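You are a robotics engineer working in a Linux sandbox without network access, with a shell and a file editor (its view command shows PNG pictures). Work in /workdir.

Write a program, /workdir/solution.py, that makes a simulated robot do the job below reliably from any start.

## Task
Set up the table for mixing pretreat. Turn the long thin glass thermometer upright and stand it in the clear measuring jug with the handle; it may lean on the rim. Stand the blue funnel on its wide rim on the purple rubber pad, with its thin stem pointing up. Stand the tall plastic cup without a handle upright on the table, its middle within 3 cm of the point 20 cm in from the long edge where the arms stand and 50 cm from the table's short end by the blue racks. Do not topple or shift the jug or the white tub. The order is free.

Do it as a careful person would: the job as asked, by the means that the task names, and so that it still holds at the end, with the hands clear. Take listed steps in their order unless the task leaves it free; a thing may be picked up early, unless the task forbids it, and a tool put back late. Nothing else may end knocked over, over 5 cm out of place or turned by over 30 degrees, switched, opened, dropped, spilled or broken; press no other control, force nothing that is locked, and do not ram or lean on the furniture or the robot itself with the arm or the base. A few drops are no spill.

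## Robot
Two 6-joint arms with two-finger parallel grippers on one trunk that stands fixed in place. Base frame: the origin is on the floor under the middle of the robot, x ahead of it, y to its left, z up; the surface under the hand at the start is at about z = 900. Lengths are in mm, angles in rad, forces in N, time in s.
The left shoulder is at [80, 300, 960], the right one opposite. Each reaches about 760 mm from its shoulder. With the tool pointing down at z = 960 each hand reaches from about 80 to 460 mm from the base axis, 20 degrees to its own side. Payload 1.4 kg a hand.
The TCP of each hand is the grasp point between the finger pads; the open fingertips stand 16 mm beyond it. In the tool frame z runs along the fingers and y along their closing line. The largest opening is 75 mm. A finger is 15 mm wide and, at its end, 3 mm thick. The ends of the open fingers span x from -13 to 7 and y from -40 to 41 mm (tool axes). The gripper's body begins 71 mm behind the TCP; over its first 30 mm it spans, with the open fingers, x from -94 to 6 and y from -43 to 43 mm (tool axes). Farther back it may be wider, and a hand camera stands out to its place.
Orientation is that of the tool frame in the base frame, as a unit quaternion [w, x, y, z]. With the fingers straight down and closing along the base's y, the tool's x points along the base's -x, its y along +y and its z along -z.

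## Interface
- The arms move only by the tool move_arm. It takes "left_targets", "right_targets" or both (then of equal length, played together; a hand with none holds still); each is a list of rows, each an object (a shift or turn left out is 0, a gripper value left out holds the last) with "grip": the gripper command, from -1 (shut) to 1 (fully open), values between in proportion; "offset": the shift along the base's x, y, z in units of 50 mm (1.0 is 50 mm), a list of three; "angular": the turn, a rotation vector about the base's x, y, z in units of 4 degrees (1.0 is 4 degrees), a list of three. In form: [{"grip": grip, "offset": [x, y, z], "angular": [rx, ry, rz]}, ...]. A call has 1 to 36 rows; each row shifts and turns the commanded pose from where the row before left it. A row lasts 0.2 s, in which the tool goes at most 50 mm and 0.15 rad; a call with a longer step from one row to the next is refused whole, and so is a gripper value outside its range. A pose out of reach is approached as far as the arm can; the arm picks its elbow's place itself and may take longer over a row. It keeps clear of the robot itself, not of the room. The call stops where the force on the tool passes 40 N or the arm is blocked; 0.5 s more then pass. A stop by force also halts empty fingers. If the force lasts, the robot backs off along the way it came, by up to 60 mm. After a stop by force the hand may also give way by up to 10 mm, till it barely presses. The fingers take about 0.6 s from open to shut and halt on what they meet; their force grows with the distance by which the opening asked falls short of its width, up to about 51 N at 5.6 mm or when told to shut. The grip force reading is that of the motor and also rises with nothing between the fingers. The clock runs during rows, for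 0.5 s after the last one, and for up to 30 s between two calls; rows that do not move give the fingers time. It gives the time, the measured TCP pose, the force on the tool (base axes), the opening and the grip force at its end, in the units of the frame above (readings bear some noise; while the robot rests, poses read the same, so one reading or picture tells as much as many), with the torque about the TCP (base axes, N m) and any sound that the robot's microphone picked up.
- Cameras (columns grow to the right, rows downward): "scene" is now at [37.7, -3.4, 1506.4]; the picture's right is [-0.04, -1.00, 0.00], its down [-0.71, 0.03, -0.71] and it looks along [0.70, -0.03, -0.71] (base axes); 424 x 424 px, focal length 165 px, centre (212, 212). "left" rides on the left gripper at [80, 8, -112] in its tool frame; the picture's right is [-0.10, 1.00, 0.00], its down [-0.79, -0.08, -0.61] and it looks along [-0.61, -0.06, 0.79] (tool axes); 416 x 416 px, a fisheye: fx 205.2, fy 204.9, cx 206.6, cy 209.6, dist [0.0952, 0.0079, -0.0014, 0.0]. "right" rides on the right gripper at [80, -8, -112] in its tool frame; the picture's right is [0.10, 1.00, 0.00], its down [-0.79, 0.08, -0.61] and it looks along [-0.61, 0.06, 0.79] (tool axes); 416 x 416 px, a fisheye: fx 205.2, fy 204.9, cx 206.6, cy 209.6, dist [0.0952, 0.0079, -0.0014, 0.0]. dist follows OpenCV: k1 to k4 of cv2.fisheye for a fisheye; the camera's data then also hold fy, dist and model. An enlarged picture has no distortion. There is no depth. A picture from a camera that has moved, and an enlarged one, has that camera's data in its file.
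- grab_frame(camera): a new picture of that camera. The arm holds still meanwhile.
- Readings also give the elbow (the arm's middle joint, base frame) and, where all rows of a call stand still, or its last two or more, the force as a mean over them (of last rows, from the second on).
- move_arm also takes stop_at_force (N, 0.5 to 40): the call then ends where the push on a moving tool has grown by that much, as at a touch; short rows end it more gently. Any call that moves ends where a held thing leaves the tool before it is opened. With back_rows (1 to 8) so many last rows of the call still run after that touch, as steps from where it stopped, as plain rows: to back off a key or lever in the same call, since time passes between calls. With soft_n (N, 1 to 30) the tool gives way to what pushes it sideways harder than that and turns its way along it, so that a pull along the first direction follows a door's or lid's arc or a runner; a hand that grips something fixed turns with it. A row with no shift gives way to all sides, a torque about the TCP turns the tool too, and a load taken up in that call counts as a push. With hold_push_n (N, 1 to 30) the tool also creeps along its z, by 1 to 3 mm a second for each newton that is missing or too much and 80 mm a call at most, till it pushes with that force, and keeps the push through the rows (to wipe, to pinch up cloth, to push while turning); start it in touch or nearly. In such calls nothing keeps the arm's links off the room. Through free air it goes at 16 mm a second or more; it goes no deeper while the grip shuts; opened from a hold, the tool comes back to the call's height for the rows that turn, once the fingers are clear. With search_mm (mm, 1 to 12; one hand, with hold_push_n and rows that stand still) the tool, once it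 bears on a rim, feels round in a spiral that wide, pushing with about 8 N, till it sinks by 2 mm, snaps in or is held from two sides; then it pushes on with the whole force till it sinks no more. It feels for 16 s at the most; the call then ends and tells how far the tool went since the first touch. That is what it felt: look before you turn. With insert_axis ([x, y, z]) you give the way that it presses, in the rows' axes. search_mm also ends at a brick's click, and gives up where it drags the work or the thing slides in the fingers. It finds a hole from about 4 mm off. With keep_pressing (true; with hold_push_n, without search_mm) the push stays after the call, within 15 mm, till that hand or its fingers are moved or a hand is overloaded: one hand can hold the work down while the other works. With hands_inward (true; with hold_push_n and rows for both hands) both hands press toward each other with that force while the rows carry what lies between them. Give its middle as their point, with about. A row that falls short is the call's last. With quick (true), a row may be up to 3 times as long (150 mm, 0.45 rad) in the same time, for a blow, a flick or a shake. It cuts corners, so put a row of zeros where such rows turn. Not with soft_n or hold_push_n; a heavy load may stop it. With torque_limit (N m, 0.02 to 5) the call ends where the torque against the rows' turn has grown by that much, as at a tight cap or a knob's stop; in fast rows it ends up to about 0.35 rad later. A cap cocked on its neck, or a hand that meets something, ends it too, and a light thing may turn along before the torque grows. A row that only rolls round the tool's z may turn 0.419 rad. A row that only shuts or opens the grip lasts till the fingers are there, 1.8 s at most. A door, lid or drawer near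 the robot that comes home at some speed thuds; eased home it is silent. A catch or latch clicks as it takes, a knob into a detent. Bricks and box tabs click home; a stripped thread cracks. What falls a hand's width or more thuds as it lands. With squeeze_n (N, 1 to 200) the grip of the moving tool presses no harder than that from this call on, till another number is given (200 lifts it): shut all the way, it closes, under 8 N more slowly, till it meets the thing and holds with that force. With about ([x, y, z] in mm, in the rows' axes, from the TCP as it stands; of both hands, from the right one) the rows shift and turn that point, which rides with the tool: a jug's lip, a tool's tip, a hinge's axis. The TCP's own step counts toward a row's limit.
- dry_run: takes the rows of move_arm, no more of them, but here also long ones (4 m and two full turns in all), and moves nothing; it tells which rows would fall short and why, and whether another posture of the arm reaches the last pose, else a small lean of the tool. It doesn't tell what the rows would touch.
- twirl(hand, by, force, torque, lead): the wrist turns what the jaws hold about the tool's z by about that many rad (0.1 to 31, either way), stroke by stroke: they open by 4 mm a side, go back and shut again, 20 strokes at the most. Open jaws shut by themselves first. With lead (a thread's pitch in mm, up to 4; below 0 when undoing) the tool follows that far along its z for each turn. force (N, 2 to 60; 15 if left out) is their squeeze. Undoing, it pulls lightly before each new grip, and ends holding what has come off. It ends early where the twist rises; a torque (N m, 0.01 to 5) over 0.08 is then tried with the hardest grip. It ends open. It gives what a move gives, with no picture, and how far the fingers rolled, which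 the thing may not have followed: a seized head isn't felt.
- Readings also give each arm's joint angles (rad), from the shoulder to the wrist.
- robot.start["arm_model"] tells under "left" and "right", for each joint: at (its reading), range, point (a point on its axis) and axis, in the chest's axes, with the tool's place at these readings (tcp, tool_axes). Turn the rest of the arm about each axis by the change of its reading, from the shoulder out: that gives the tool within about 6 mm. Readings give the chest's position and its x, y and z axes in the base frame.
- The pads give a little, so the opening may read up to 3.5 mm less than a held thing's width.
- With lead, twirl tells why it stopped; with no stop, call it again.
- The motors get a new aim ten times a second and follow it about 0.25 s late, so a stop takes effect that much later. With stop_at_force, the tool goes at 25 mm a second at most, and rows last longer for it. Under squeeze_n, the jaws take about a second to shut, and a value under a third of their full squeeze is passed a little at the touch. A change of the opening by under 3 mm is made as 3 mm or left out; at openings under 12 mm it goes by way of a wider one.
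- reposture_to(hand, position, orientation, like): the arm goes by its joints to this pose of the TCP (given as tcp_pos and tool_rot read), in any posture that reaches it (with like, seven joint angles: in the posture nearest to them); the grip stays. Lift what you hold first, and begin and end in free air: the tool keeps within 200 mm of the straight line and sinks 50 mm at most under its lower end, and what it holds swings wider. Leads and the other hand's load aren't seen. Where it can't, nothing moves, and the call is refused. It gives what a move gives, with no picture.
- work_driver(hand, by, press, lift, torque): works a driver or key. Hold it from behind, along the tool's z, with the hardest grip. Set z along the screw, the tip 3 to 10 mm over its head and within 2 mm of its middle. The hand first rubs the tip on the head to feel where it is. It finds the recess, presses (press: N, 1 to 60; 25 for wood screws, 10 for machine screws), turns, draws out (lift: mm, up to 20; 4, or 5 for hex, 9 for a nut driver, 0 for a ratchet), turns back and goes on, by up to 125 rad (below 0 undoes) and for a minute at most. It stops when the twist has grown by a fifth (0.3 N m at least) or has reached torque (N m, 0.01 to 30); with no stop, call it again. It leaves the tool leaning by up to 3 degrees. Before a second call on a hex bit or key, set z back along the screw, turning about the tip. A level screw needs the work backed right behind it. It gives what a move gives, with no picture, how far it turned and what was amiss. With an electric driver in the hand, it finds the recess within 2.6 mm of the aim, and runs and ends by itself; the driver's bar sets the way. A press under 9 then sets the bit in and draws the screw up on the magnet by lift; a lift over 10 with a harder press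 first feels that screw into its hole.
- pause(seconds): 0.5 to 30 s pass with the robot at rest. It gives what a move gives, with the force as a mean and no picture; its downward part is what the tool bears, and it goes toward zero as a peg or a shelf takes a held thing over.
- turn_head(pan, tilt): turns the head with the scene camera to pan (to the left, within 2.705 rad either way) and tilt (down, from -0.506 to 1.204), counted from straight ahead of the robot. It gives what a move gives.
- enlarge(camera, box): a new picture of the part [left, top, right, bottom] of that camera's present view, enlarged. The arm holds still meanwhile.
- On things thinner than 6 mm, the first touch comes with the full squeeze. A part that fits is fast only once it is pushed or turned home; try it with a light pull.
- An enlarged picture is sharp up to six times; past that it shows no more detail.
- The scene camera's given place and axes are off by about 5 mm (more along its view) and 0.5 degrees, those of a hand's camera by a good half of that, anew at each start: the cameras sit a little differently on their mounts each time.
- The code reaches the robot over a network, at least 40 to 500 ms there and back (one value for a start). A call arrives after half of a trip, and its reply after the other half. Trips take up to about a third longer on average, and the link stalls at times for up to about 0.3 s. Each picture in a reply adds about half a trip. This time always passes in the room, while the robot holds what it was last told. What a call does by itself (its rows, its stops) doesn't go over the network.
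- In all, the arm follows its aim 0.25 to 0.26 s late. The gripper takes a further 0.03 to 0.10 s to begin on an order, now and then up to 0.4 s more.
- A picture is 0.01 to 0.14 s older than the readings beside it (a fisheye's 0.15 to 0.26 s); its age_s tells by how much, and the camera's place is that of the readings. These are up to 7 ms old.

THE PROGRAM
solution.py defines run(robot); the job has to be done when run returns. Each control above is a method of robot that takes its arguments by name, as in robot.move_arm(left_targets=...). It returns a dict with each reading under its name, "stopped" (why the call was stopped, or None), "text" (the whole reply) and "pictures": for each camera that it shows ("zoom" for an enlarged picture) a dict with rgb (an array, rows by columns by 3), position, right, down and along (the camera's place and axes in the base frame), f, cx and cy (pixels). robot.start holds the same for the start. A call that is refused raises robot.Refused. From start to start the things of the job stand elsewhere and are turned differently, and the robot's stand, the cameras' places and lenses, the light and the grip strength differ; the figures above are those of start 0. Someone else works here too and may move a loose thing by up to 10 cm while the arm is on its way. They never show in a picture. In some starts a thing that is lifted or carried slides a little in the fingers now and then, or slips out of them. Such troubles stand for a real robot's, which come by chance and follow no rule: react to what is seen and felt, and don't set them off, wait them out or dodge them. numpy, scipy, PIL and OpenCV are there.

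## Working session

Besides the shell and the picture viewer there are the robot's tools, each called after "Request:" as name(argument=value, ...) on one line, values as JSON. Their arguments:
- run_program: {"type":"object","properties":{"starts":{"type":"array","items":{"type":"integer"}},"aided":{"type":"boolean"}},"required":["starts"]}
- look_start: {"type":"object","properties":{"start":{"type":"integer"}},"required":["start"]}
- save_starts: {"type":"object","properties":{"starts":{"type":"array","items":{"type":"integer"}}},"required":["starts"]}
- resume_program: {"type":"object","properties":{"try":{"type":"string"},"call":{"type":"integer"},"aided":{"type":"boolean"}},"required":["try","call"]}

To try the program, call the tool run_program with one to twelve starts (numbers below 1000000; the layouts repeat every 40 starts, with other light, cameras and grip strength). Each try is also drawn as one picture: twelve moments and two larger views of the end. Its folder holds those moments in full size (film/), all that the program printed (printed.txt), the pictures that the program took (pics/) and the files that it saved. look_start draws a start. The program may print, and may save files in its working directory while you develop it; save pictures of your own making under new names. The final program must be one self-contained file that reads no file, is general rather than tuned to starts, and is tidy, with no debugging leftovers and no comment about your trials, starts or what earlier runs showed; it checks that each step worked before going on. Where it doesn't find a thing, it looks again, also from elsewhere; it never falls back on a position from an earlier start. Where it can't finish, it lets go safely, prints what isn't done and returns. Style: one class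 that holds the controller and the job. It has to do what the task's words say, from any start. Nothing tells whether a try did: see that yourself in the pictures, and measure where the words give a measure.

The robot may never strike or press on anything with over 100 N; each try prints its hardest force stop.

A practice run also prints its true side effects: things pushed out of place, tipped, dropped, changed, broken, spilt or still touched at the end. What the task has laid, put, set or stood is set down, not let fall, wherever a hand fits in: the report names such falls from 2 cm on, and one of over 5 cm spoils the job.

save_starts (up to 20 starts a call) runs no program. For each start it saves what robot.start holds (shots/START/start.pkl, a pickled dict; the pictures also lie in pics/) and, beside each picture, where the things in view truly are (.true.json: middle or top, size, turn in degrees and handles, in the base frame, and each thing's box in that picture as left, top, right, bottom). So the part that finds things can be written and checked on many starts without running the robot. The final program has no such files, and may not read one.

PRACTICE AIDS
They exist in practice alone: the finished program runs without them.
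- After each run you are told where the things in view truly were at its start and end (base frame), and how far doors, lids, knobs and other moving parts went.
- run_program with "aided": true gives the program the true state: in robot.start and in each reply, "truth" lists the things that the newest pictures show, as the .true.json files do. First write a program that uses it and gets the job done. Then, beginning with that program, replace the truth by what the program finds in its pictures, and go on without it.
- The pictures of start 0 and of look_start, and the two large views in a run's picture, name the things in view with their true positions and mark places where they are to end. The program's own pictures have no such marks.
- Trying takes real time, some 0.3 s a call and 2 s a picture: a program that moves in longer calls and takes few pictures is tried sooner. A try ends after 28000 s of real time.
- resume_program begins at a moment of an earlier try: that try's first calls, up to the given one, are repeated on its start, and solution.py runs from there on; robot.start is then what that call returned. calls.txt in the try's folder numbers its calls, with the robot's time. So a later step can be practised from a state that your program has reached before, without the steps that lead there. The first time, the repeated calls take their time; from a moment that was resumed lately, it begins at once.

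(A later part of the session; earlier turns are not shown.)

View /workdir/runs/032_start22/film.png

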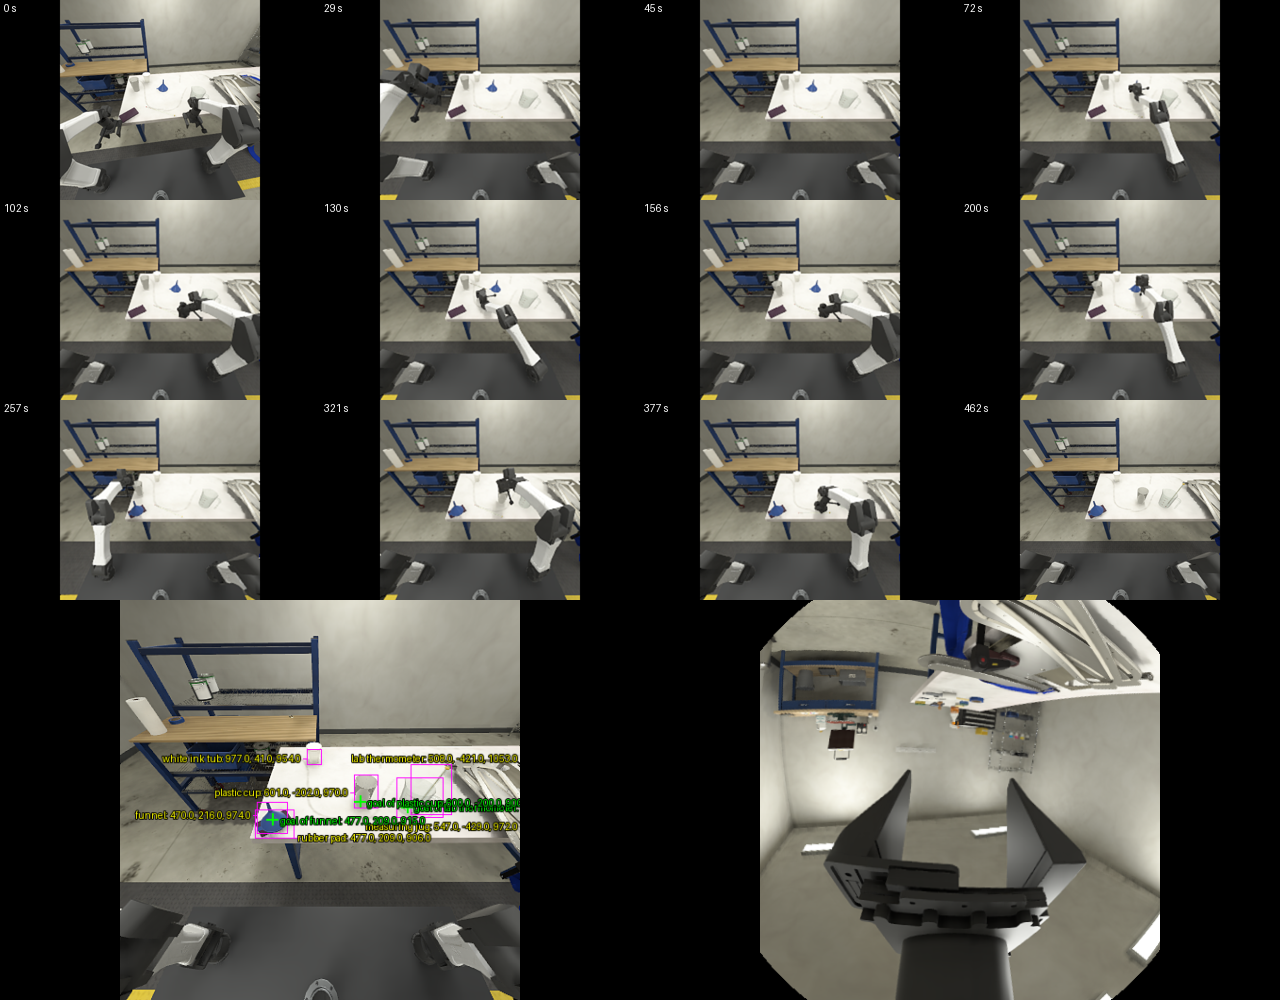

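```bash
cd /workdir; wc -l src/*.py; cat src/a_head.py src/b_optics.py
```

```text
   90 src/a_head.py
  169 src/b_optics.py
  216 src/c_find.py
  191 src/d_kin.py
  286 src/e_plan.py
  124 src/f_move.py
  260 src/g_look.py
  342 src/h_job.py
 1678 total
"""Sets the table for mixing pretreat: thermometer into the jug, funnel onto the pad, cup onto its spot.

Lengths are in mm and angles in radians unless a name or comment says degrees.
"""
import itertools

import cv2
import numpy as np
from scipy.optimize import least_squares
from scipy.spatial.transform import Rotation

UP = np.array([0.0, 0.0, 1.0])
TABLE_Z = 900.0
TABLE_DEPTH = 766.0
WORK_LENGTH = 1000.0            # of free table, from the short end to the sleeve press
PRESS_TOP = 1045.0
SPOT_IN, SPOT_ALONG = 200.0, 500.0

# Turned things as (radius, height) from the foot up.
PROFILE = {
    'cup': [(35.0, 0.0), (47.0, 136.0), (48.7, 138.5)],
    'funnel': [(57.5, 0.0), (57.5, 4.0), (8.0, 70.0), (5.6, 125.0)],
    'jug': [(50.0, 0.0), (60.0, 145.0)],
    'tub': [(31.0, 0.0), (43.0, 98.0), (47.0, 98.1), (47.0, 108.0)],
}
MIN_MERIT = {'cup': 0.6, 'jug': 0.58, 'tub': 0.45, 'rod': 0.35}
SIGHT_MERIT = {'cup': 0.38, 'funnel': 0.45, 'rod': 0.45}
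PAD_SIZE = (150.0, 85.0, 12.0)
ROD_LENGTH, ROD_RADIUS, SHAFT_RADIUS = 300.0, 5.0, 4.2
BULB_AT, COLLAR_AT = 8.5, 281.5     # from the thermometer's lower end

SIDE = {'left': 1.0, 'right': -1.0}
JOINT_LOW = np.array([-2.0, -1.51, 0.42, -1.51, -1.51, -2.035])
JOINT_HIGH = np.array([2.0, 2.035, 2.95, 1.51, 1.51, 2.035])
JOINT_RESERVE = np.array([0.1, 0.1, 0.25, 0.16, 0.16, 0.2])  # that a plan should leave to the limits
JOINT_FRICTION = np.array([0.001, 0.013, 0.010, 0.009, 0.0015, 0.001])
# The independent ways in which the true joint angles stray from their readings, one standard deviation each.
PLAY_MODES = np.radians([[0.5, 0, 0, 0, 0, 0], [0, 2.5, -3.3, 2.8, 0, 0], [0, 0.45, 0.2, 0, 0, 0],
                         [0, 0, 0, 1.1, 0, 0], [0.35, 0, 0, 0, 1.8, 0], [0, 0, 0, 0, 0, 3.5]])
FLEX = np.array([0, -0.5, 1, -0.5, 0, 0])                    # hardly moves the tool of a stretched arm
WRIST_TO_TCP = np.array([44.0, 0.0, 166.3])
HOME = np.array([1.22, -0.30, 1.20, 1.00, 0.0, 0.0])         # hand high and out to the side
FOLDED = [(-0.45, 1.55, 1.45), (-0.55, 1.35, 1.45)]          # shoulder, elbow and wrist on the way there
LOOKOUT = (0.0, 1.25, 1.4)                                   # and with the hand's camera over the table
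MAX_OPENING = 75.0

# The hand as balls (x, y, z, radius) in the tool frame; a finger's y counts from its inner face.
FINGER_BALLS = np.array([(0, 1, 9, 7), (-4, 3, -8, 11), (-12, 6, -27, 18), (-14, 10, -52, 20), (-55, 8, -55, 24)], float)
HAND_BALLS = np.array([(-44, 0, -95, 50), (-44, 0, -135, 40), (-44, 0, -166, 42), (-88, 0, -166, 36),
                       (45, 0, -120, 20), (80, 0, -112, 18)], float)
ARM_RADIUS = 40.0

OPENING = {'cup': 28.0, 'funnel': 50.0, 'rod': 36.0}
SQUEEZE = {'cup': 25.0, 'funnel': 20.0, 'rod': 22.0}
MAY_MOVE = 100.0                # how far someone else may shift a thing
CARRY_LIFT = {'cup': 30.0, 'funnel': 45.0, 'rod': 30.0}     # a funnel that slides down the fingers has to clear the pad
ROD_LEAN, ROD_OFF_MIDDLE = np.radians(5.5), 35.0
JUG_FLOOR = 4.0
OVER_JUG = 185.0                # of the thermometer's lower end, from the jug's floor
FAR = {'cup': 700.0, 'funnel': 752.0}                   # from the arm's axis; a farther thing is first swept nearer
SWEPT_AT = {'cup': (41.0, 66.0), 'funnel': (7.5, 90.0)}  # radius and height, low enough for it not to tip
FINGER_REACH = 772.0
STOPOVER_COST = 6.0
MAX_TRANSFERS, MAX_SWEEPS = 8, 16                        # of one thing

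THINGS = ('pad', 'rod', 'funnel', 'cup', 'jug', 'tub')
TASKS = {'cup': 'the cup does not stand on its spot', 'funnel': 'the funnel does not stand on the pad',
         'rod': 'the thermometer does not stand in the jug'}


class PretreatTable:
    """Looks at the table, plans one transfer, makes it, and looks again till all three things stand right."""

    class Trouble(Exception):
        """A step didn't work out."""

    def __init__(self, robot):
        self.robot = robot
        self.reading = robot.start
        self.aim = {hand: self.read_pose(hand) for hand in SIDE}    # the commanded poses
        self.play = {hand: np.zeros(6) for hand in SIDE}            # true joint angles less their readings
        self.head_error = np.zeros(6)
        self.lens = self.corner = self.inward = None
        self.scene, self.last_seen = {}, {}                         # the things' places, now and at earlier looks
        self.sweep_limit = dict.fromkeys(FAR, FINGER_REACH)         # how far off the fingers still get beside a thing
        self.grips, self.grip_costs = {}, {}
        for name, grips in (('cup', self.cup_grips()), ('funnel', self.funnel_grips()), ('rod', self.rod_grips())):
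            self.grips[name], self.grip_costs[name] = (np.array(column) for column in zip(*grips))
        self.mistrust = {(name, hand): np.zeros(len(grips)) for name, grips in self.grips.items() for hand in SIDE}

    # ------------------------------------------------------------------ optics

    @staticmethod
    def unit(v):
        return v / np.maximum(np.linalg.norm(v, axis=-1, keepdims=True), 1e-9)

    @staticmethod
    def heading(angle):
        return np.stack([np.cos(angle), np.sin(angle), np.zeros_like(angle)], -1)

    @staticmethod
    def as_view(shot):
        """A picture with its camera; the colours are smoothed, and raised so that their logarithm is tame."""
        rgb = np.asarray(shot['rgb'], np.float32)
        return {'eye': np.array(shot['position'], float),
                'axes': np.array([shot['right'], shot['down'], shot['along']], float),
                'focal': np.array([shot['f'], shot.get('fy', shot['f'])], float),
                'centre': np.array([shot['cx'], shot['cy']], float),
                'dist': shot['dist'] if shot.get('model') == 'fisheye' else None,
                'rgb': cv2.GaussianBlur(rgb + 12, (0, 0), 0.8),
                'hidden': np.zeros(rgb.shape[:2], bool)}

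    @staticmethod
    def displaced(view, change):
        """The view with its camera shifted by change[:3] and turned by change[3:6] degrees."""
        turn = Rotation.from_rotvec(change[3:6], degrees=True).as_matrix()
        return dict(view, eye=view['eye'] + change[:3], axes=view['axes'] @ turn.T)

    @staticmethod
    def project(view, points):
        d = (np.asarray(points, float) - view['eye']) @ view['axes'].T
        if view['dist'] is None:
            return view['centre'] + view['focal'] * d[..., :2] / np.maximum(d[..., 2:], 1.0)
        r = np.maximum(np.linalg.norm(d[..., :2], axis=-1, keepdims=True), 1e-9)
        angle = np.arctan2(r, d[..., 2:])
        bent = angle * np.polyval([*view['dist'][::-1], 1.0], angle ** 2)
        return view['centre'] + view['focal'] * d[..., :2] * bent / r

    def ray(self, view, pixels):
        xy = (np.asarray(pixels, float) - view['centre']) / view['focal']
        depth = np.ones_like(xy[..., :1])
        if view['dist'] is not None:
            angle = bent = np.maximum(np.linalg.norm(xy, axis=-1, keepdims=True), 1e-9)
            for _ in range(8):
                angle = bent / np.polyval([*view['dist'][::-1], 1.0], angle ** 2)
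            xy, depth = xy * np.sin(angle) / bent, np.cos(angle)
        return self.unit(np.concatenate([xy, depth], -1) @ view['axes'])

    def cast(self, view, pixels, height):
        """Where the pixels' rays come down to that height."""
        d = self.ray(view, pixels)
        return view['eye'] + d * (height - view['eye'][2]) / np.minimum(d[..., 2:], -1e-3)

    @staticmethod
    def sample(image, pixels):
        """The image's values at a two-dimensional array of pixels."""
        grid = np.clip(pixels - 0.5, -9, 9999).astype(np.float32)
        return cv2.remap(image, grid[..., 0], grid[..., 1], cv2.INTER_LINEAR, borderMode=cv2.BORDER_REPLICATE)

    @staticmethod
    def in_sight(view, pixels):
        size = np.array(view['hidden'].shape[::-1])
        at = np.clip(pixels, 0, size - 1).astype(int)
        return ((pixels > 3) & (pixels < size - 3)).all(-1) & ~view['hidden'][at[..., 1], at[..., 0]]

    def trace(self, view, points, tangents):
        """Pixels of an outline and its outward normals in the picture."""
        pixels = self.project(view, points)
        along = self.unit(self.project(view, points + 0.1 * tangents) - pixels)
        return pixels, np.stack([-along[..., 1], along[..., 0]], -1)

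    def segment(self, a, b, step):
        t = np.arange(0.5, np.linalg.norm(b - a) / step) * step
        way = self.unit(b - a)
        return a + np.outer(t, way), np.tile(way, (len(t), 1))

    def outline(self, name, foot, eye, step):
        """Points and tangents of the outline of an upright turned thing, and of its top rim."""
        profile = np.array(PROFILE[name])
        offset = eye - foot
        far, bearing = np.hypot(*offset[:2]), np.arctan2(offset[1], offset[0])
        rises = np.diff(np.vstack([[0, 0], profile, [0, profile[-1, 1]]]), axis=0)
        points, tangents = [], []
        for k, (r, z) in enumerate(profile):
            a = np.linspace(0, 2 * np.pi, max(8, int(2 * np.pi * r / step)), endpoint=False)
            below, above = (dz * (far * np.cos(a - bearing) - r) > dr * (offset[2] - z) for dr, dz in rises[k:k + 2])
            convex = rises[k, 0] * rises[k + 1, 1] > rises[k, 1] * rises[k + 1, 0]
            shown = ((below != above) & convex) | (k == len(profile) - 1 and r > 10)
            points.append(r * self.heading(a[shown]) + z * UP)
            tangents.append(self.heading(a[shown] + np.pi / 2) * np.where(above & ~below, -1, 1)[shown, None]
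                            * (-1 if k == len(profile) - 1 and offset[2] < z else 1))
        for (r, z), (dr, dz) in zip(profile[:-1], rises[1:-1]):
            cosine = (r + dr / dz * (offset[2] - z)) / far
            for side in (1, -1) if abs(cosine) < 1 and dz > step else ():
                out = self.heading(bearing + side * np.arccos(cosine))
                p, t = self.segment(r * out + z * UP, (r + dr) * out + (z + dz) * UP, step)
                points.append(p)
                tangents.append(side * t)
        return foot + np.vstack(points), np.vstack(tangents)

    def support(self, view, points, tangents, blur):
        """How well each of many outlines runs along edges of the picture (up to 1)."""
        pixels, normals = self.trace(view, points, tangents)
        light = np.log(cv2.GaussianBlur(view['rgb'].mean(-1), (0, 0), blur))
        slope = self.sample(np.dstack(np.gradient(light)[::-1]), pixels)
        aligned, total = (slope * normals).sum(-1) ** 2, (slope ** 2).sum(-1)
        seen = self.in_sight(view, pixels)
        merit = ((2 * aligned - total) / (total + (0.007 / blur) ** 2) * seen).sum(1)
        return merit / np.maximum(seen.sum(1), 0.75 * seen.sum(1).max() + 1)

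    def nearest_edges(self, view, pixels, normals, width):
        """For each pixel, how far along its normal the likeliest edge lies, and how well it shows (0 to 1)."""
        steps = np.arange(-np.ceil(2 * width) - 1, np.ceil(2 * width) + 1.1, 0.5)
        line = pixels[:, None] + steps[:, None] * normals[:, None]
        sideways = 1.2 * (normals[:, None, ::-1] * [-1, 1])
        tone = sum(self.sample(view['rgb'], line + k * sideways) for k in (-1, 0, 1))
        tone /= tone.mean(1, keepdims=True) + 1
        slope = np.sqrt(((tone[:, 3:-1] - tone[:, 1:-3]) ** 2).mean(-1))
        left, mid, right, steps = slope[:, :-2], slope[:, 1:-1], slope[:, 2:], steps[3:-3]
        merit = ((mid >= left) & (mid > right)) * mid ** 2 / (mid ** 2 + 0.03 ** 2) * np.exp(-0.5 * (steps / width) ** 2)
        best = np.arange(len(merit)), merit.argmax(1)
        between = (left - right)[best] / np.minimum((left - 2 * mid + right)[best], -1e-9)
        return steps[best[1]] + 0.25 * np.clip(between, -2, 2), merit[best] * self.in_sight(view, pixels)

    def fit_edges(self, model, start, spread, widths, prior=None):
        """Adjusts parameters till the outlines that model(x, x_held) lists as (view, points, tangents) lie on edges.

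        Returns the parameters and, for each outline, how well it is borne out (0 to 1).
        """
        x, spread = np.array(start, float), np.array(spread, float)
        prior = x.copy() if prior is None else prior
        for width in widths:
            parts = model(x, x)
            traces = [self.trace(*part) for part in parts]
            found = [self.nearest_edges(part[0], *trace, width) for part, trace in zip(parts, traces)]
            gap, merit = (np.concatenate(column) for column in zip(*found))
            pixels, normals = (np.vstack(column) for column in zip(*traces))
            jacobian = np.array([
                ((np.vstack([self.project(v, p) for v, p, _ in model(x + nudge, x)]) - pixels) * normals).sum(1)
                for nudge in np.diag(0.01 * spread)]).T / (0.01 * spread)
            step = np.zeros(len(x))
            for _ in range(3):
                weight = merit / (1 + ((gap - jacobian @ step) / (0.7 * width)) ** 2) / (0.5 * (width + 1) ** 2)
                step = np.linalg.solve(jacobian.T @ (jacobian * weight[:, None]) + np.diag(spread ** -2),
                                       jacobian.T @ (weight * gap) + (prior - x) / spread ** 2)
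            x += step
        seen = [max(self.in_sight(part[0], trace[0]).sum(), 12) for part, trace in zip(parts, traces)]
        return x, [merit.sum() / count for (_, merit), count in zip(found, seen)]

    def stitch(self, tiles):
        """One view from enlargements of the same picture, with their exposures matched."""
        focal = tiles[0]['focal']
        corners = np.array([(np.array(c) - t['centre']) * focal / t['focal']
                            for t in tiles for c in ((0, 0), t['hidden'].shape[::-1])])
        centre, size = -corners.min(0), tuple(int(n) for n in np.ptp(corners, axis=0))
        total, weights = np.zeros((*size[::-1], 3), np.float32), np.zeros((*size[::-1], 1), np.float32)
        for tile in tiles:
            scale = focal / tile['focal']
            warp = np.c_[np.diag(scale), centre - scale * tile['centre'] + (scale - 1) / 2]
            tone = cv2.warpAffine(np.log(tile['rgb']), warp, size, borderMode=cv2.BORDER_REPLICATE)
            cover = cv2.dilate(cv2.warpAffine(np.ones(tile['hidden'].shape, np.uint8), warp, size), np.ones((5, 5)))
            weight = np.minimum(cv2.distanceTransform(cover, cv2.DIST_L1, 3), 200)[..., None] ** 2
            shared = (weights * weight)[..., 0] > 0
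            if shared.any():
                tone += np.median(total[shared] / weights[shared] - tone[shared], axis=0)
            total += tone * weight
            weights += weight
        return dict(tiles[0], centre=centre, rgb=np.exp(total / np.maximum(weights, 1e-6)), hidden=weights[..., 0] < 5)
```

```bash
cd /workdir; cat src/c_find.py
```

```text
    # ------------------------------------------------------------------ finding things

    def on_table(self, x, y):
        """The point x in from the near edge and y along from the short end."""
        return self.corner + np.multiply.outer(x, self.inward) + np.multiply.outer(y, np.cross(self.inward, UP))

    def edge_gap(self, points):
        """How far inside the free part of the table the points lie."""
        x, y = (points - self.corner) @ self.inward, (points - self.corner) @ np.cross(self.inward, UP)
        return np.minimum(np.minimum(x, TABLE_DEPTH - x), np.minimum(y, WORK_LENGTH - y))

    def table_edges(self, corner, inward):
        along = np.cross(inward, UP)
        far = corner + TABLE_DEPTH * inward
        return [self.segment(corner, corner + WORK_LENGTH * along, 12), self.segment(corner, far, 12),
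                self.segment(far, far + WORK_LENGTH * along, 12)]

    def find_table(self, view):
        """Finds the table's corner by the racks, and how far the scene camera sits from where it is said to."""
        light = np.log(view['rgb'].mean(-1))

        def rise(points, way):
            inside, outside = (self.sample(light, self.project(view, points + k * np.array(way))) for k in (1, -1))
            return np.clip(inside - outside, -0.1, 0.25).mean(1)

        xs, ys = np.arange(180.0, 620.0, 3.0), np.arange(50.0, 900.0, 3.0)
        lines = np.stack(np.broadcast_arrays(xs[:, None], np.linspace(-350, 200, 60), TABLE_Z), -1)
        far = rise(lines + [TABLE_DEPTH, 0, 0], (-18, 0, 0))
        near = xs[(rise(lines, (7, 0, 0)) + cv2.dilate(far, np.ones((15, 1)))[:, 0]).argmax()]
        lines = np.stack(np.broadcast_arrays(near + np.linspace(30, 720, 60), ys[:, None], TABLE_Z), -1)
        end = ys[(rise(lines, (0, -8, 0)) + rise(lines, (0, -30, 0))).argmax()]

        def model(x, _):
            edges = self.table_edges(np.array([x[6], x[7], TABLE_Z]), self.heading(x[8]))
            return [(self.displaced(view, x), *edge) for edge in edges]

        x, merits = self.fit_edges(model, [0] * 6 + [near, end, 0], [3, 3, 3, 0.4, 0.4, 0.4, 30, 30, 0.005],
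                                   (8, 6, 4, 3, 2, 1.5, 1))
        if min(merits) < 0.35:
            return False
        self.head_error, self.corner, self.inward = x[:6], np.array([x[6], x[7], TABLE_Z]), self.heading(x[8])
        return True

    def tint(self, view):
        """The logarithm of the view's colours against that of the bare table."""
        spots = self.on_table(*np.meshgrid(np.arange(10, TABLE_DEPTH, 15), np.arange(10, WORK_LENGTH, 15)))
        pixels = self.project(view, spots)
        tones = self.sample(view['rgb'], pixels)[self.in_sight(view, pixels)]
        if len(tones) < 20:
            tones = view['rgb'].reshape(-1, 3)
        return np.log(view['rgb'] / np.median(tones[tones.sum(1) >= np.median(tones.sum(1))], axis=0))

    def excess(self, view, colour):
        """By how much each pixel is of that colour; below zero where it isn't."""
        red, green, blue = np.moveaxis(self.tint(view), -1, 0)
        redness = np.minimum(red - green, red - blue) - 0.5 * np.abs(green - blue)
        return {'red': redness - 0.25, 'pale red': redness - 0.09, 'yellow': np.minimum(red - blue, green - blue) - 0.27,
                'blue': np.minimum(blue - red - 0.35, blue - green - 0.2), 'white': np.minimum(red, green) + 0.45,
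                'purple': np.minimum(np.minimum(red, blue) - green - 0.08, -0.6 - green)}[colour]

    def patches(self, view, colour):
        """Patches of a colour as (strength, pixels), the strongest first."""
        excess = self.excess(view, colour)
        count, labels, stats, _ = cv2.connectedComponentsWithStats(((excess > 0) & ~view['hidden']).astype(np.uint8))
        strengths = np.bincount(labels.ravel(), np.maximum(excess, 0).ravel(), count)
        order = [k for k in np.argsort(-strengths) if k > 0 and stats[k, cv2.CC_STAT_AREA] >= 3]
        return [(strengths[k], np.argwhere(labels == k)[:, ::-1] + 0.5) for k in order[:60]]

    def rank_places(self, view, name, feet):
        """How well the outline of an upright cup, jug or tub shows with its foot at each of these places."""
        (r0, _), (r1, height), (rim, top) = PROFILE[name][0], PROFILE[name][1], PROFILE[name][-1]
        offset = view['eye'] - feet
        bearing = np.arctan2(offset[:, 1], offset[:, 0])[:, None]
        half = np.arccos(np.clip((r0 + (r1 - r0) / height * offset[:, 2:]) / np.hypot(offset[:, :1], offset[:, 1:2]), -1, 1))
        around = np.linspace(0, 2 * np.pi, 16, endpoint=False)
        up = np.linspace(0.08, 0.88, 7)[:, None]
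        left, right, base = self.heading(bearing + half), self.heading(bearing - half), bearing + half * np.linspace(-1, 1, 9)
        wall = [(out * (r0 + (r1 - r0) * up) + height * up * UP, out * (r1 - r0) + height * UP + 0 * up) for out in (left, right)]
        rings = [(r0 * self.heading(base), self.heading(base + np.pi / 2)),
                 (rim * self.heading(bearing + around) + top * UP, self.heading(bearing + around + np.pi / 2))]
        points, tangents = (np.concatenate(column, axis=1) for column in zip(*wall, *rings))
        return self.support(view, feet[:, None] + points, tangents, 0.9)

    def fit_upright(self, view, name, foot):
        """The foot of an upright thing that stands about there, and how well its outline shows."""
        def model(x, held):
            points, tangents = self.outline(name, np.append(held, foot[2]), view['eye'], 4)
            return [(view, points + np.append(x - held, 0), tangents)]

        scale = view['focal'][0] / np.linalg.norm(foot - view['eye'])
        x, (merit,) = self.fit_edges(model, foot[:2], [15, 15], [max(1.2, scale * w) for w in (8, 5, 3, 2, 1.5, 1.5)])
        return np.append(x, foot[2]), merit

    def masked(self, view, *bodies):
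        """The view with the pictures of these convex sets of points marked as hidden."""
        hidden = view['hidden'].astype(np.uint8)
        for points in bodies:
            hull = cv2.convexHull(np.clip(self.project(view, points), -3000, 3000).astype(np.int32))
            cv2.fillConvexPoly(hidden, hull, 1)
            cv2.polylines(hidden, [hull], True, 1, 7)
        return dict(view, hidden=hidden > 0)

    def without(self, view, feet):
        """The view with upright things, given by name and foot, marked as hidden."""
        for name, foot in feet.items():
            rings = [foot + r * self.heading(np.linspace(0, 2 * np.pi, 24)) + z * UP for r, z in PROFILE[name]]
            view = self.masked(view, *(np.vstack(pair) for pair in zip(rings, rings[1:])))
        return view

    def find_vessel(self, view, name, taken, near=None):
        """The foot of the upright cup, jug or tub; it doesn't share a place with any of the feet in taken."""
        feet = self.on_table(*np.meshgrid(np.arange(25, TABLE_DEPTH - 20, 5), np.arange(25, WORK_LENGTH, 6))).reshape(-1, 3)
        if near is not None:
            feet = feet[np.linalg.norm(feet - near, axis=1) < 130]
        for foot in taken:
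            feet = feet[np.linalg.norm(feet - foot, axis=1) > 70]
        merits, leads = self.rank_places(view, name, feet), []
        for _ in range(3):
            best = feet[merits.argmax()]
            leads.append(self.fit_upright(view, name, best)[0])
            merits[np.linalg.norm(feet - best, axis=1) < 30] = -1
        merits = self.rank_places(view, name, np.array(leads))
        return leads[merits.argmax()] if merits.max() > MIN_MERIT[name] else None

    def find_funnel(self, view, pad):
        """The foot of the funnel where it stands on its rim, on the table or on the pad."""
        for _, pixels in self.patches(view, 'blue'):
            middle = self.cast(view, pixels.mean(0), TABLE_Z + 25)
            area = len(pixels) * (np.linalg.norm(middle - view['eye']) / view['focal'][0]) ** 2
            if self.edge_gap(middle) > 0 and 3000 < area < 16000:
                on_pad = pad is not None and self.pad_gap(pad, middle) < 40
                foot, merit = self.fit_upright(view, 'funnel', np.append(middle[:2], TABLE_Z + on_pad * PAD_SIZE[2]))
                if merit > 0.55:
                    return foot
        return None

    def pad_gap(self, pad, point):
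        """How far the point lies outside the pad, seen from above; below zero inside it."""
        offset = point - pad[0]
        return np.maximum(abs(offset @ pad[1]) - PAD_SIZE[0] / 2, abs(offset @ np.cross(pad[1], UP)) - PAD_SIZE[1] / 2)

    def find_pad(self, view):
        """The middle of the pad's top and the direction of its length: where it covers most purple and least bare table."""
        step = 2.5
        spots = self.on_table(*np.meshgrid(np.arange(0, TABLE_DEPTH, step), np.arange(0, WORK_LENGTH, step))) + PAD_SIZE[2] * UP
        pixels = self.project(view, spots - 4 * UP)
        purple, white = ((self.sample(self.excess(view, colour), pixels) > 0) & self.in_sight(view, pixels) for colour in ('purple', 'white'))
        votes = cv2.morphologyEx(purple.astype(np.float32), cv2.MORPH_OPEN, np.ones((2, 2))) - white
        around = spots[:73, :73] - spots[36, 36]
        best = 1200 / step ** 2, None
        for way in self.heading(np.radians(np.arange(0.0, 180.0, 4.0))):
            cover = cv2.filter2D(votes, -1, (self.pad_gap((0, way), around) < 2).astype(np.float32), borderType=cv2.BORDER_CONSTANT)
            if cover.max() > best[0]:
                best = cover.max(), (spots[cover > 0.98 * cover.max()].mean(0), way)
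        return best[1]

    def find_lying_rod(self, view):
        """The lower end of the thermometer and its direction, where it lies on the table."""
        marks = []
        for colour in ('red', 'yellow'):
            spots = [(strength, self.cast(view, pixels.mean(0), TABLE_Z + ROD_RADIUS), len(pixels))
                     for strength, pixels in self.patches(view, colour)]
            marks.append([(strength, p) for strength, p, count in spots if self.edge_gap(p) > -100
                          and count * (np.linalg.norm(p - view['eye']) / view['focal'][0]) ** 2 < 700])
        pairs = [(a * b, bulb, collar) for a, bulb in marks[0] for b, collar in marks[1]
                 if abs(np.linalg.norm(collar - bulb) - COLLAR_AT + BULB_AT) < 20 and self.edge_gap((bulb + collar) / 2) > 0]
        if not pairs:
            return None
        _, bulb, collar = max(pairs, key=lambda pair: pair[0])
        way = self.unit(collar - bulb)
        return (bulb + collar) / 2 - way * (BULB_AT + COLLAR_AT) / 2, way

    def find_standing_rod(self, view, jug):
        """The lower end of the thermometer and its direction, where its shaft runs from its collar down into the jug."""
        floor = np.array([(x, y, 10) for x in range(-48, 49, 2) for y in range(-48, 49, 2) if np.hypot(x, y) < 49]) + jug
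        best = MIN_MERIT['rod'], None
        for (_, pixels), side in itertools.product(self.patches(view, 'yellow')[:3], (-1, 1)):
            ray = self.ray(view, pixels.mean(0))
            nearest = (floor - view['eye']) @ ray
            spare = (COLLAR_AT - 5) ** 2 - np.sum((floor - view['eye']) ** 2, 1) + nearest ** 2
            ways = self.unit(view['eye'] + np.outer(nearest + side * np.sqrt(np.maximum(spare, 0)), ray) - floor)
            fits = (spare > 0) & (ways[:, 2] > 0.75) & (np.hypot(*(floor + ways * 135 / ways[:, 2:] - jug).T[:2]) < 68)
            if fits.any():
                ends, ways = floor[fits, None], ways[fits, None]
                across = SHAFT_RADIUS * self.unit(np.cross(ways, view['eye'] - ends))
                axis = ends + np.arange(5, COLLAR_AT - 20, 5)[:, None] * ways
                points = np.hstack([axis + across, axis - across])
                merits = self.support(view, points, ways + 0 * points, 0.9)
                if merits.max() > best[0]:
                    best = merits.max(), (ends[merits.argmax(), 0], ways[merits.argmax(), 0])
        return best[1]

    def fit_marks(self, view, marks, spread, doubt, bulb='red'):
        """Adjusts parameters till bulb and collar, which marks(x) gives, are where the picture shows them.

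        Looks up to about doubt mm from where they are expected. Returns the parameters, the independent ways in which
        they may still be off (one standard deviation in each row), and the colours that were seen.
        """
        x, seen = np.zeros(len(spread)), {}
        for k, colour in enumerate((bulb, 'yellow')):
            expected = marks(x)[k]
            scale = view['focal'][0] / np.linalg.norm(expected - view['eye'])
            spots = [(min(strength / scale ** 2, 10), pixels.mean(0)) for strength, pixels in self.patches(view, colour)
                     if len(pixels) < (300, 700)[k] * scale ** 2]
            weights = [strength * np.exp(-2 * np.sum((at - self.project(view, expected)) ** 2) / (scale * doubt) ** 2)
                       for strength, at in spots]
            if spots and max(weights) > 1:
                seen[colour] = k, spots[np.argmax(weights)][1], scale

        def misfit(x):
            pixels = self.project(view, marks(x * spread))
            return np.concatenate([x] + [(pixels[k] - at) / (1.5 * scale) for k, at, scale in seen.values()])

        fit = least_squares(misfit, x)
        return fit.x * spread, np.linalg.cholesky(np.linalg.inv(fit.jac.T @ fit.jac)).T * spread, list(seen)
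```

```bash
cd /workdir; cat src/d_kin.py
```

```text
    # ------------------------------------------------------------------ poses and kinematics

    @staticmethod
    def turn(axis, angle):
        """Poses (4 x 4) that turn about the x, y or z axis (0, 1 or 2)."""
        pose = np.tile(np.eye(4), (*np.shape(angle), 1, 1))
        i, j = (axis + 1) % 3, (axis + 2) % 3
        pose[..., i, i] = pose[..., j, j] = np.cos(angle)
        pose[..., j, i] = np.sin(angle)
        pose[..., i, j] = -pose[..., j, i]
        return pose

    @staticmethod
    def shift(offset):
        """Poses (4 x 4) that only shift."""
        pose = np.tile(np.eye(4), (*np.shape(offset)[:-1], 1, 1))
        pose[..., :3, 3] = offset
        return pose

    @staticmethod
    def apply(pose, points):
        return points @ np.swapaxes(pose[..., :3, :3], -1, -2) + pose[..., None, :3, 3]

    @staticmethod
    def mount(hand):
        """Where the arm's first axis meets the height of its shoulder."""
        return np.array([60.0, 300.0 * SIDE[hand], 960.0])

    @staticmethod
    def home(hand):
        return HOME * [SIDE[hand], 1, 1, 1, 1, 1]

    def bearing(self, hand, points):
        offset = points - self.mount(hand)
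        return np.arctan2(offset[..., 1], offset[..., 0])

    def remoteness(self, point):
        """How far the point is from the first axis of the nearer arm, and which arm that is."""
        return min((np.hypot(*(point - self.mount(hand))[:2]), hand) for hand in SIDE)

    def links(self, hand, q):
        """The poses of elbow, forearm's end, wrist centre and tool for these joint angles."""
        shoulder = self.shift(self.mount(hand)) @ self.turn(2, q[..., 0]) @ self.shift([20, 0, 0])
        elbow = shoulder @ self.turn(1, q[..., 1]) @ self.shift([0, 0, 264])
        forearm = elbow @ self.turn(1, q[..., 2]) @ self.shift([-60, 0, 245])
        wrist = forearm @ self.turn(1, q[..., 3]) @ self.shift([0, 0, 74])
        return elbow, forearm, wrist, wrist @ self.turn(0, q[..., 4]) @ self.turn(2, q[..., 5]) @ self.shift(WRIST_TO_TCP)

    def tool_pose(self, hand, q):
        return self.links(hand, q)[-1]

    def joints_for(self, hand, pose):
        """Joint angles that give these tool poses; NaN where there are none."""
        wrist = pose[..., :3, 3] - pose[..., :3, :3] @ WRIST_TO_TCP
        base = self.bearing(hand, wrist)
        local = self.turn(2, -base) @ pose
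        pitch = (np.arctan2(local[..., 0, 2], local[..., 2, 2]) + np.pi / 4) % (2 * np.pi) - np.pi / 4
        wrist = wrist - self.mount(hand)
        out = np.hypot(wrist[..., 0], wrist[..., 1]) - 20 - 74 * np.sin(pitch)
        up = wrist[..., 2] - 74 * np.cos(pitch)
        forearm = np.hypot(60, 245)
        bend = np.arccos(np.clip((out ** 2 + up ** 2 - 264 ** 2 - forearm ** 2) / (2 * 264 * forearm), -1, 1))
        shoulder = np.arctan2(out, up) - np.arctan2(forearm * np.sin(bend), 264 + forearm * np.cos(bend))
        elbow = bend + np.arctan2(60, 245)
        q = np.stack([base, shoulder, elbow, pitch - shoulder - elbow, -np.arcsin(np.clip(local[..., 1, 2], -1, 1)),
                      np.arctan2(local[..., 1, 0], local[..., 1, 1])], -1)
        readings = q - self.play[hand]
        allowed = ((readings >= JOINT_LOW) & (readings <= JOINT_HIGH)).all(-1) & (bend > 0)
        return np.where(allowed[..., None], q, np.nan)

    def drawn_back(self, hand, pose, up, back):
        """The pose raised, and drawn back toward the arm's own axis."""
        return self.shift(up * UP - back * self.heading(self.bearing(hand, pose[..., :3, 3]))) @ pose

    # ------------------------------------------------------------------ keeping clear

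    def cylinders_of(self, name, place):
        """A thing as upright cylinders (x, y, radius, top)."""
        if name == 'pad':
            return np.array([(*(place[0] + k * place[1])[:2], 54, place[0][2]) for k in (-42, 0, 42)])
        if self.stands(name, place):
            return np.array([(*place[0][:2], 115, TABLE_Z + ROD_LENGTH + 5)])
        if name == 'rod':
            return np.array([(*(place[0] + k * place[1])[:2], 14, TABLE_Z + 13) for k in np.linspace(8, 292, 11)])
        tiers = {'cup': [(50, 141)], 'tub': [(49, 110)], 'jug': [(112, 147)], 'funnel': [(78, 8), (50, 30), (30, 60), (12, 126)]}
        return np.array([(*place[:2], radius, place[2] + top) for radius, top in tiers[name]])

    def obstacles(self, scene, *skip):
        """The robot's trunk, the press and the things of a scene as cylinders; a thing that doesn't show counts where it last was."""
        press = self.on_table(0, WORK_LENGTH + 9000)
        things = [self.cylinders_of(name, place) for name, place in {**self.last_seen, **scene}.items() if name not in skip]
        return np.vstack([(0, 0, 70, 1600), (*press[:2], 9000, PRESS_TOP), *things])

    @staticmethod
    def body_balls(name):
        """A thing of the job as balls (x, y, z, radius) in its own frame."""
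        if name == 'rod':
            return np.array([(x, 0, 0, 6) for x in np.linspace(5, ROD_LENGTH - 5, 15)])
        around = np.linspace(0, 2 * np.pi, 10, endpoint=False)
        rings = {'cup': [(28, 8, 8), (20, 60, 22), (24, 118, 25)], 'funnel': [(68, 8, 8), (30, 20, 18)]}[name]
        return np.array([(r * np.cos(a), r * np.sin(a), z, size) for r, z, size in rings for a in around])

    @staticmethod
    def gaps(centres, radii, cylinders):
        """The least distance of each set of balls from the cylinders; below zero where they overlap."""
        beside = np.hypot(centres[..., :1] - cylinders[:, 0], centres[..., 1:2] - cylinders[:, 1]) - cylinders[:, 2]
        above = centres[..., 2:] - cylinders[:, 3]
        distance = np.hypot(np.maximum(beside, 0), np.maximum(above, 0)) + np.minimum(np.maximum(beside, above), 0)
        return (distance.min(-1) - radii).min(-1)

    def clearance(self, hand, q, cylinders, opening, load=None):
        """The least gap that arm, hand and load (balls in the tool frame) leave to the things and the table."""
        elbow, forearm, wrist, tool = self.links(hand, q)
        fingers = FINGER_BALLS + [0, opening / 2, 0, 0]
        balls = np.vstack([fingers, fingers * [1, -1, 1, 1], HAND_BALLS] + ([] if load is None else [load]))
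        arm = [elbow + (forearm - elbow) * k for k in (0, 0.25, 0.5, 0.75, 1)] + [(forearm + wrist) / 2]
        centres = np.concatenate([self.apply(tool, balls[:, :3]), np.stack(arm, -3)[..., :3, 3]], -2)
        radii = np.append(balls[:, 3], [ARM_RADIUS] * len(arm))
        over_table = centres[..., 2] - radii - TABLE_Z + 5
        over_table[..., [0, 1, len(fingers), len(fingers) + 1]] += 30
        over_table[..., 2 * len(fingers) + len(HAND_BALLS):len(balls)] += 15
        return np.minimum(self.gaps(centres, radii, cylinders), over_table.min(-1))

    def clearest(self, hand, paths, cylinders, opening, load=None):
        """The first of these paths (arrays of joint angles) that keeps well clear, else the best that is clear at all."""
        best, best_gap = None, -8.0
        for path in paths:
            if not np.isnan(path).any():
                gaps = self.clearance(hand, path, cylinders, opening, load)
                travel = np.append(0, np.linalg.norm(np.diff(self.tool_pose(hand, path)[:, :3, 3], axis=0), axis=1).cumsum())
                needed = np.minimum(np.minimum(gaps[0] + 0.1 * travel, gaps[-1] + 0.1 * (travel[-1] - travel)) - 4, 22)
                if (gaps >= needed).all():
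                    return path
                if gaps.min() > 4 and (gaps - needed).min() > best_gap:
                    best, best_gap = path, (gaps - needed).min()
        return best

    @staticmethod
    def through(stops, step):
        """Points at most about one step apart on the straight lines through the stops."""
        legs = [np.linspace(a, b, int(np.nan_to_num(np.abs((b - a) / step).max())) + 2)[1:] for a, b in zip(stops, stops[1:])]
        return np.vstack([stops[0], *legs])

    def free_path(self, hand, start, end, cylinders, opening, load=None):
        """Joint angles from start to end, by way of higher poses where the direct way isn't clear."""
        def escapes(q):
            pose = self.tool_pose(hand, q)
            ways = [self.joints_for(hand, self.drawn_back(hand, pose, up, back))
                    for up, back in ((50, 20), (100, 50), (30, 90), (170, 90), (100, 0))]
            return [[]] + [[way] for way in ways if not np.isnan(way[0])]

        def length(stops):
            return (np.abs(np.diff(stops, axis=0)) * [3, 3, 2, 1, 1, 0.5]).sum() + 0.2 * len(stops)

        high = [np.array([base, *shape, *wrist]) for base in (start[0], end[0], start[0] + 0.5, start[0] - 0.5)
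                for shape in (HOME[1:4], LOOKOUT, (0.3, 0.6, 1.2), (0.2, 0.9, 0.6))
                for wrist in (start[4:], end[4:])]
        middles = [[]] + [[q] for q in high] + [[q, np.append(end[0], q[1:])] for q in high[:8]]
        options = sorted(([start, *a, *b, *c, end] for a in escapes(start) for b in middles for c in escapes(end)), key=length)
        return self.clearest(hand, (self.through(stops, 0.04) for stops in options), cylinders, opening, load)

    def level_path(self, hand, start, end, cylinders, load):
        """Joint angles between two poses that differ by a turn about the vertical: as low and short as is clear."""
        def stop(position, twist):
            return np.append(position, twist)

        def path(up, via):
            (a, twist_a), (b, twist_b) = ends
            level = max(a[2], b[2]) + up
            high = [self.drawn_back(hand, pose, level - pose[2, 3], 0.5 * (level - pose[2, 3]))[:3, 3] for pose in (start, end)]
            middle = [] if via is None else [stop(np.append(via[:2], level), (twist_a + twist_b) / 2)]
            track = self.through([stop(a, twist_a), stop(high[0], twist_a), *middle, stop(high[1], twist_b), stop(b, twist_b)],
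                                 np.array([15, 15, 15, 0.06]))
            angles = self.bearing(hand, track[:, :3]) - self.bearing(hand, a) + track[:, 3]
            return self.joints_for(hand, self.shift(track[:, :3]) @ self.turn(2, angles) @ self.shift(-a) @ start)

        a, b = start[:3, 3], end[:3, 3]
        turned = end[:3, :3] @ start[:3, :3].T
        twist = np.arctan2(turned[1, 0], turned[0, 0]) - self.bearing(hand, b) + self.bearing(hand, a)
        roll = self.joints_for(hand, start)[5] - self.joints_for(hand, end)[5]
        ends = (a, 0.0), (b, (twist - roll + np.pi) % (2 * np.pi) - np.pi + roll)
        vias = sorted(self.grid(70, 50), key=lambda p: np.linalg.norm((p - a)[:2]) + np.linalg.norm((p - b)[:2]))
        paths = (path(up, via) for up in (0, 25, 80, 125, 150) for via in [None, *vias[:50]])
        return self.clearest(hand, paths, cylinders, 10, load)

    def grid(self, margin, step):
        """Points on the free part of the table that one of the hands comes near."""
        points = self.on_table(*np.meshgrid(np.arange(margin, TABLE_DEPTH - margin, step),
                                            np.arange(margin, WORK_LENGTH - margin, step))).reshape(-1, 3)
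        return points[np.min([np.linalg.norm(points - self.mount(hand), axis=1) for hand in SIDE], axis=0) < 700]
```

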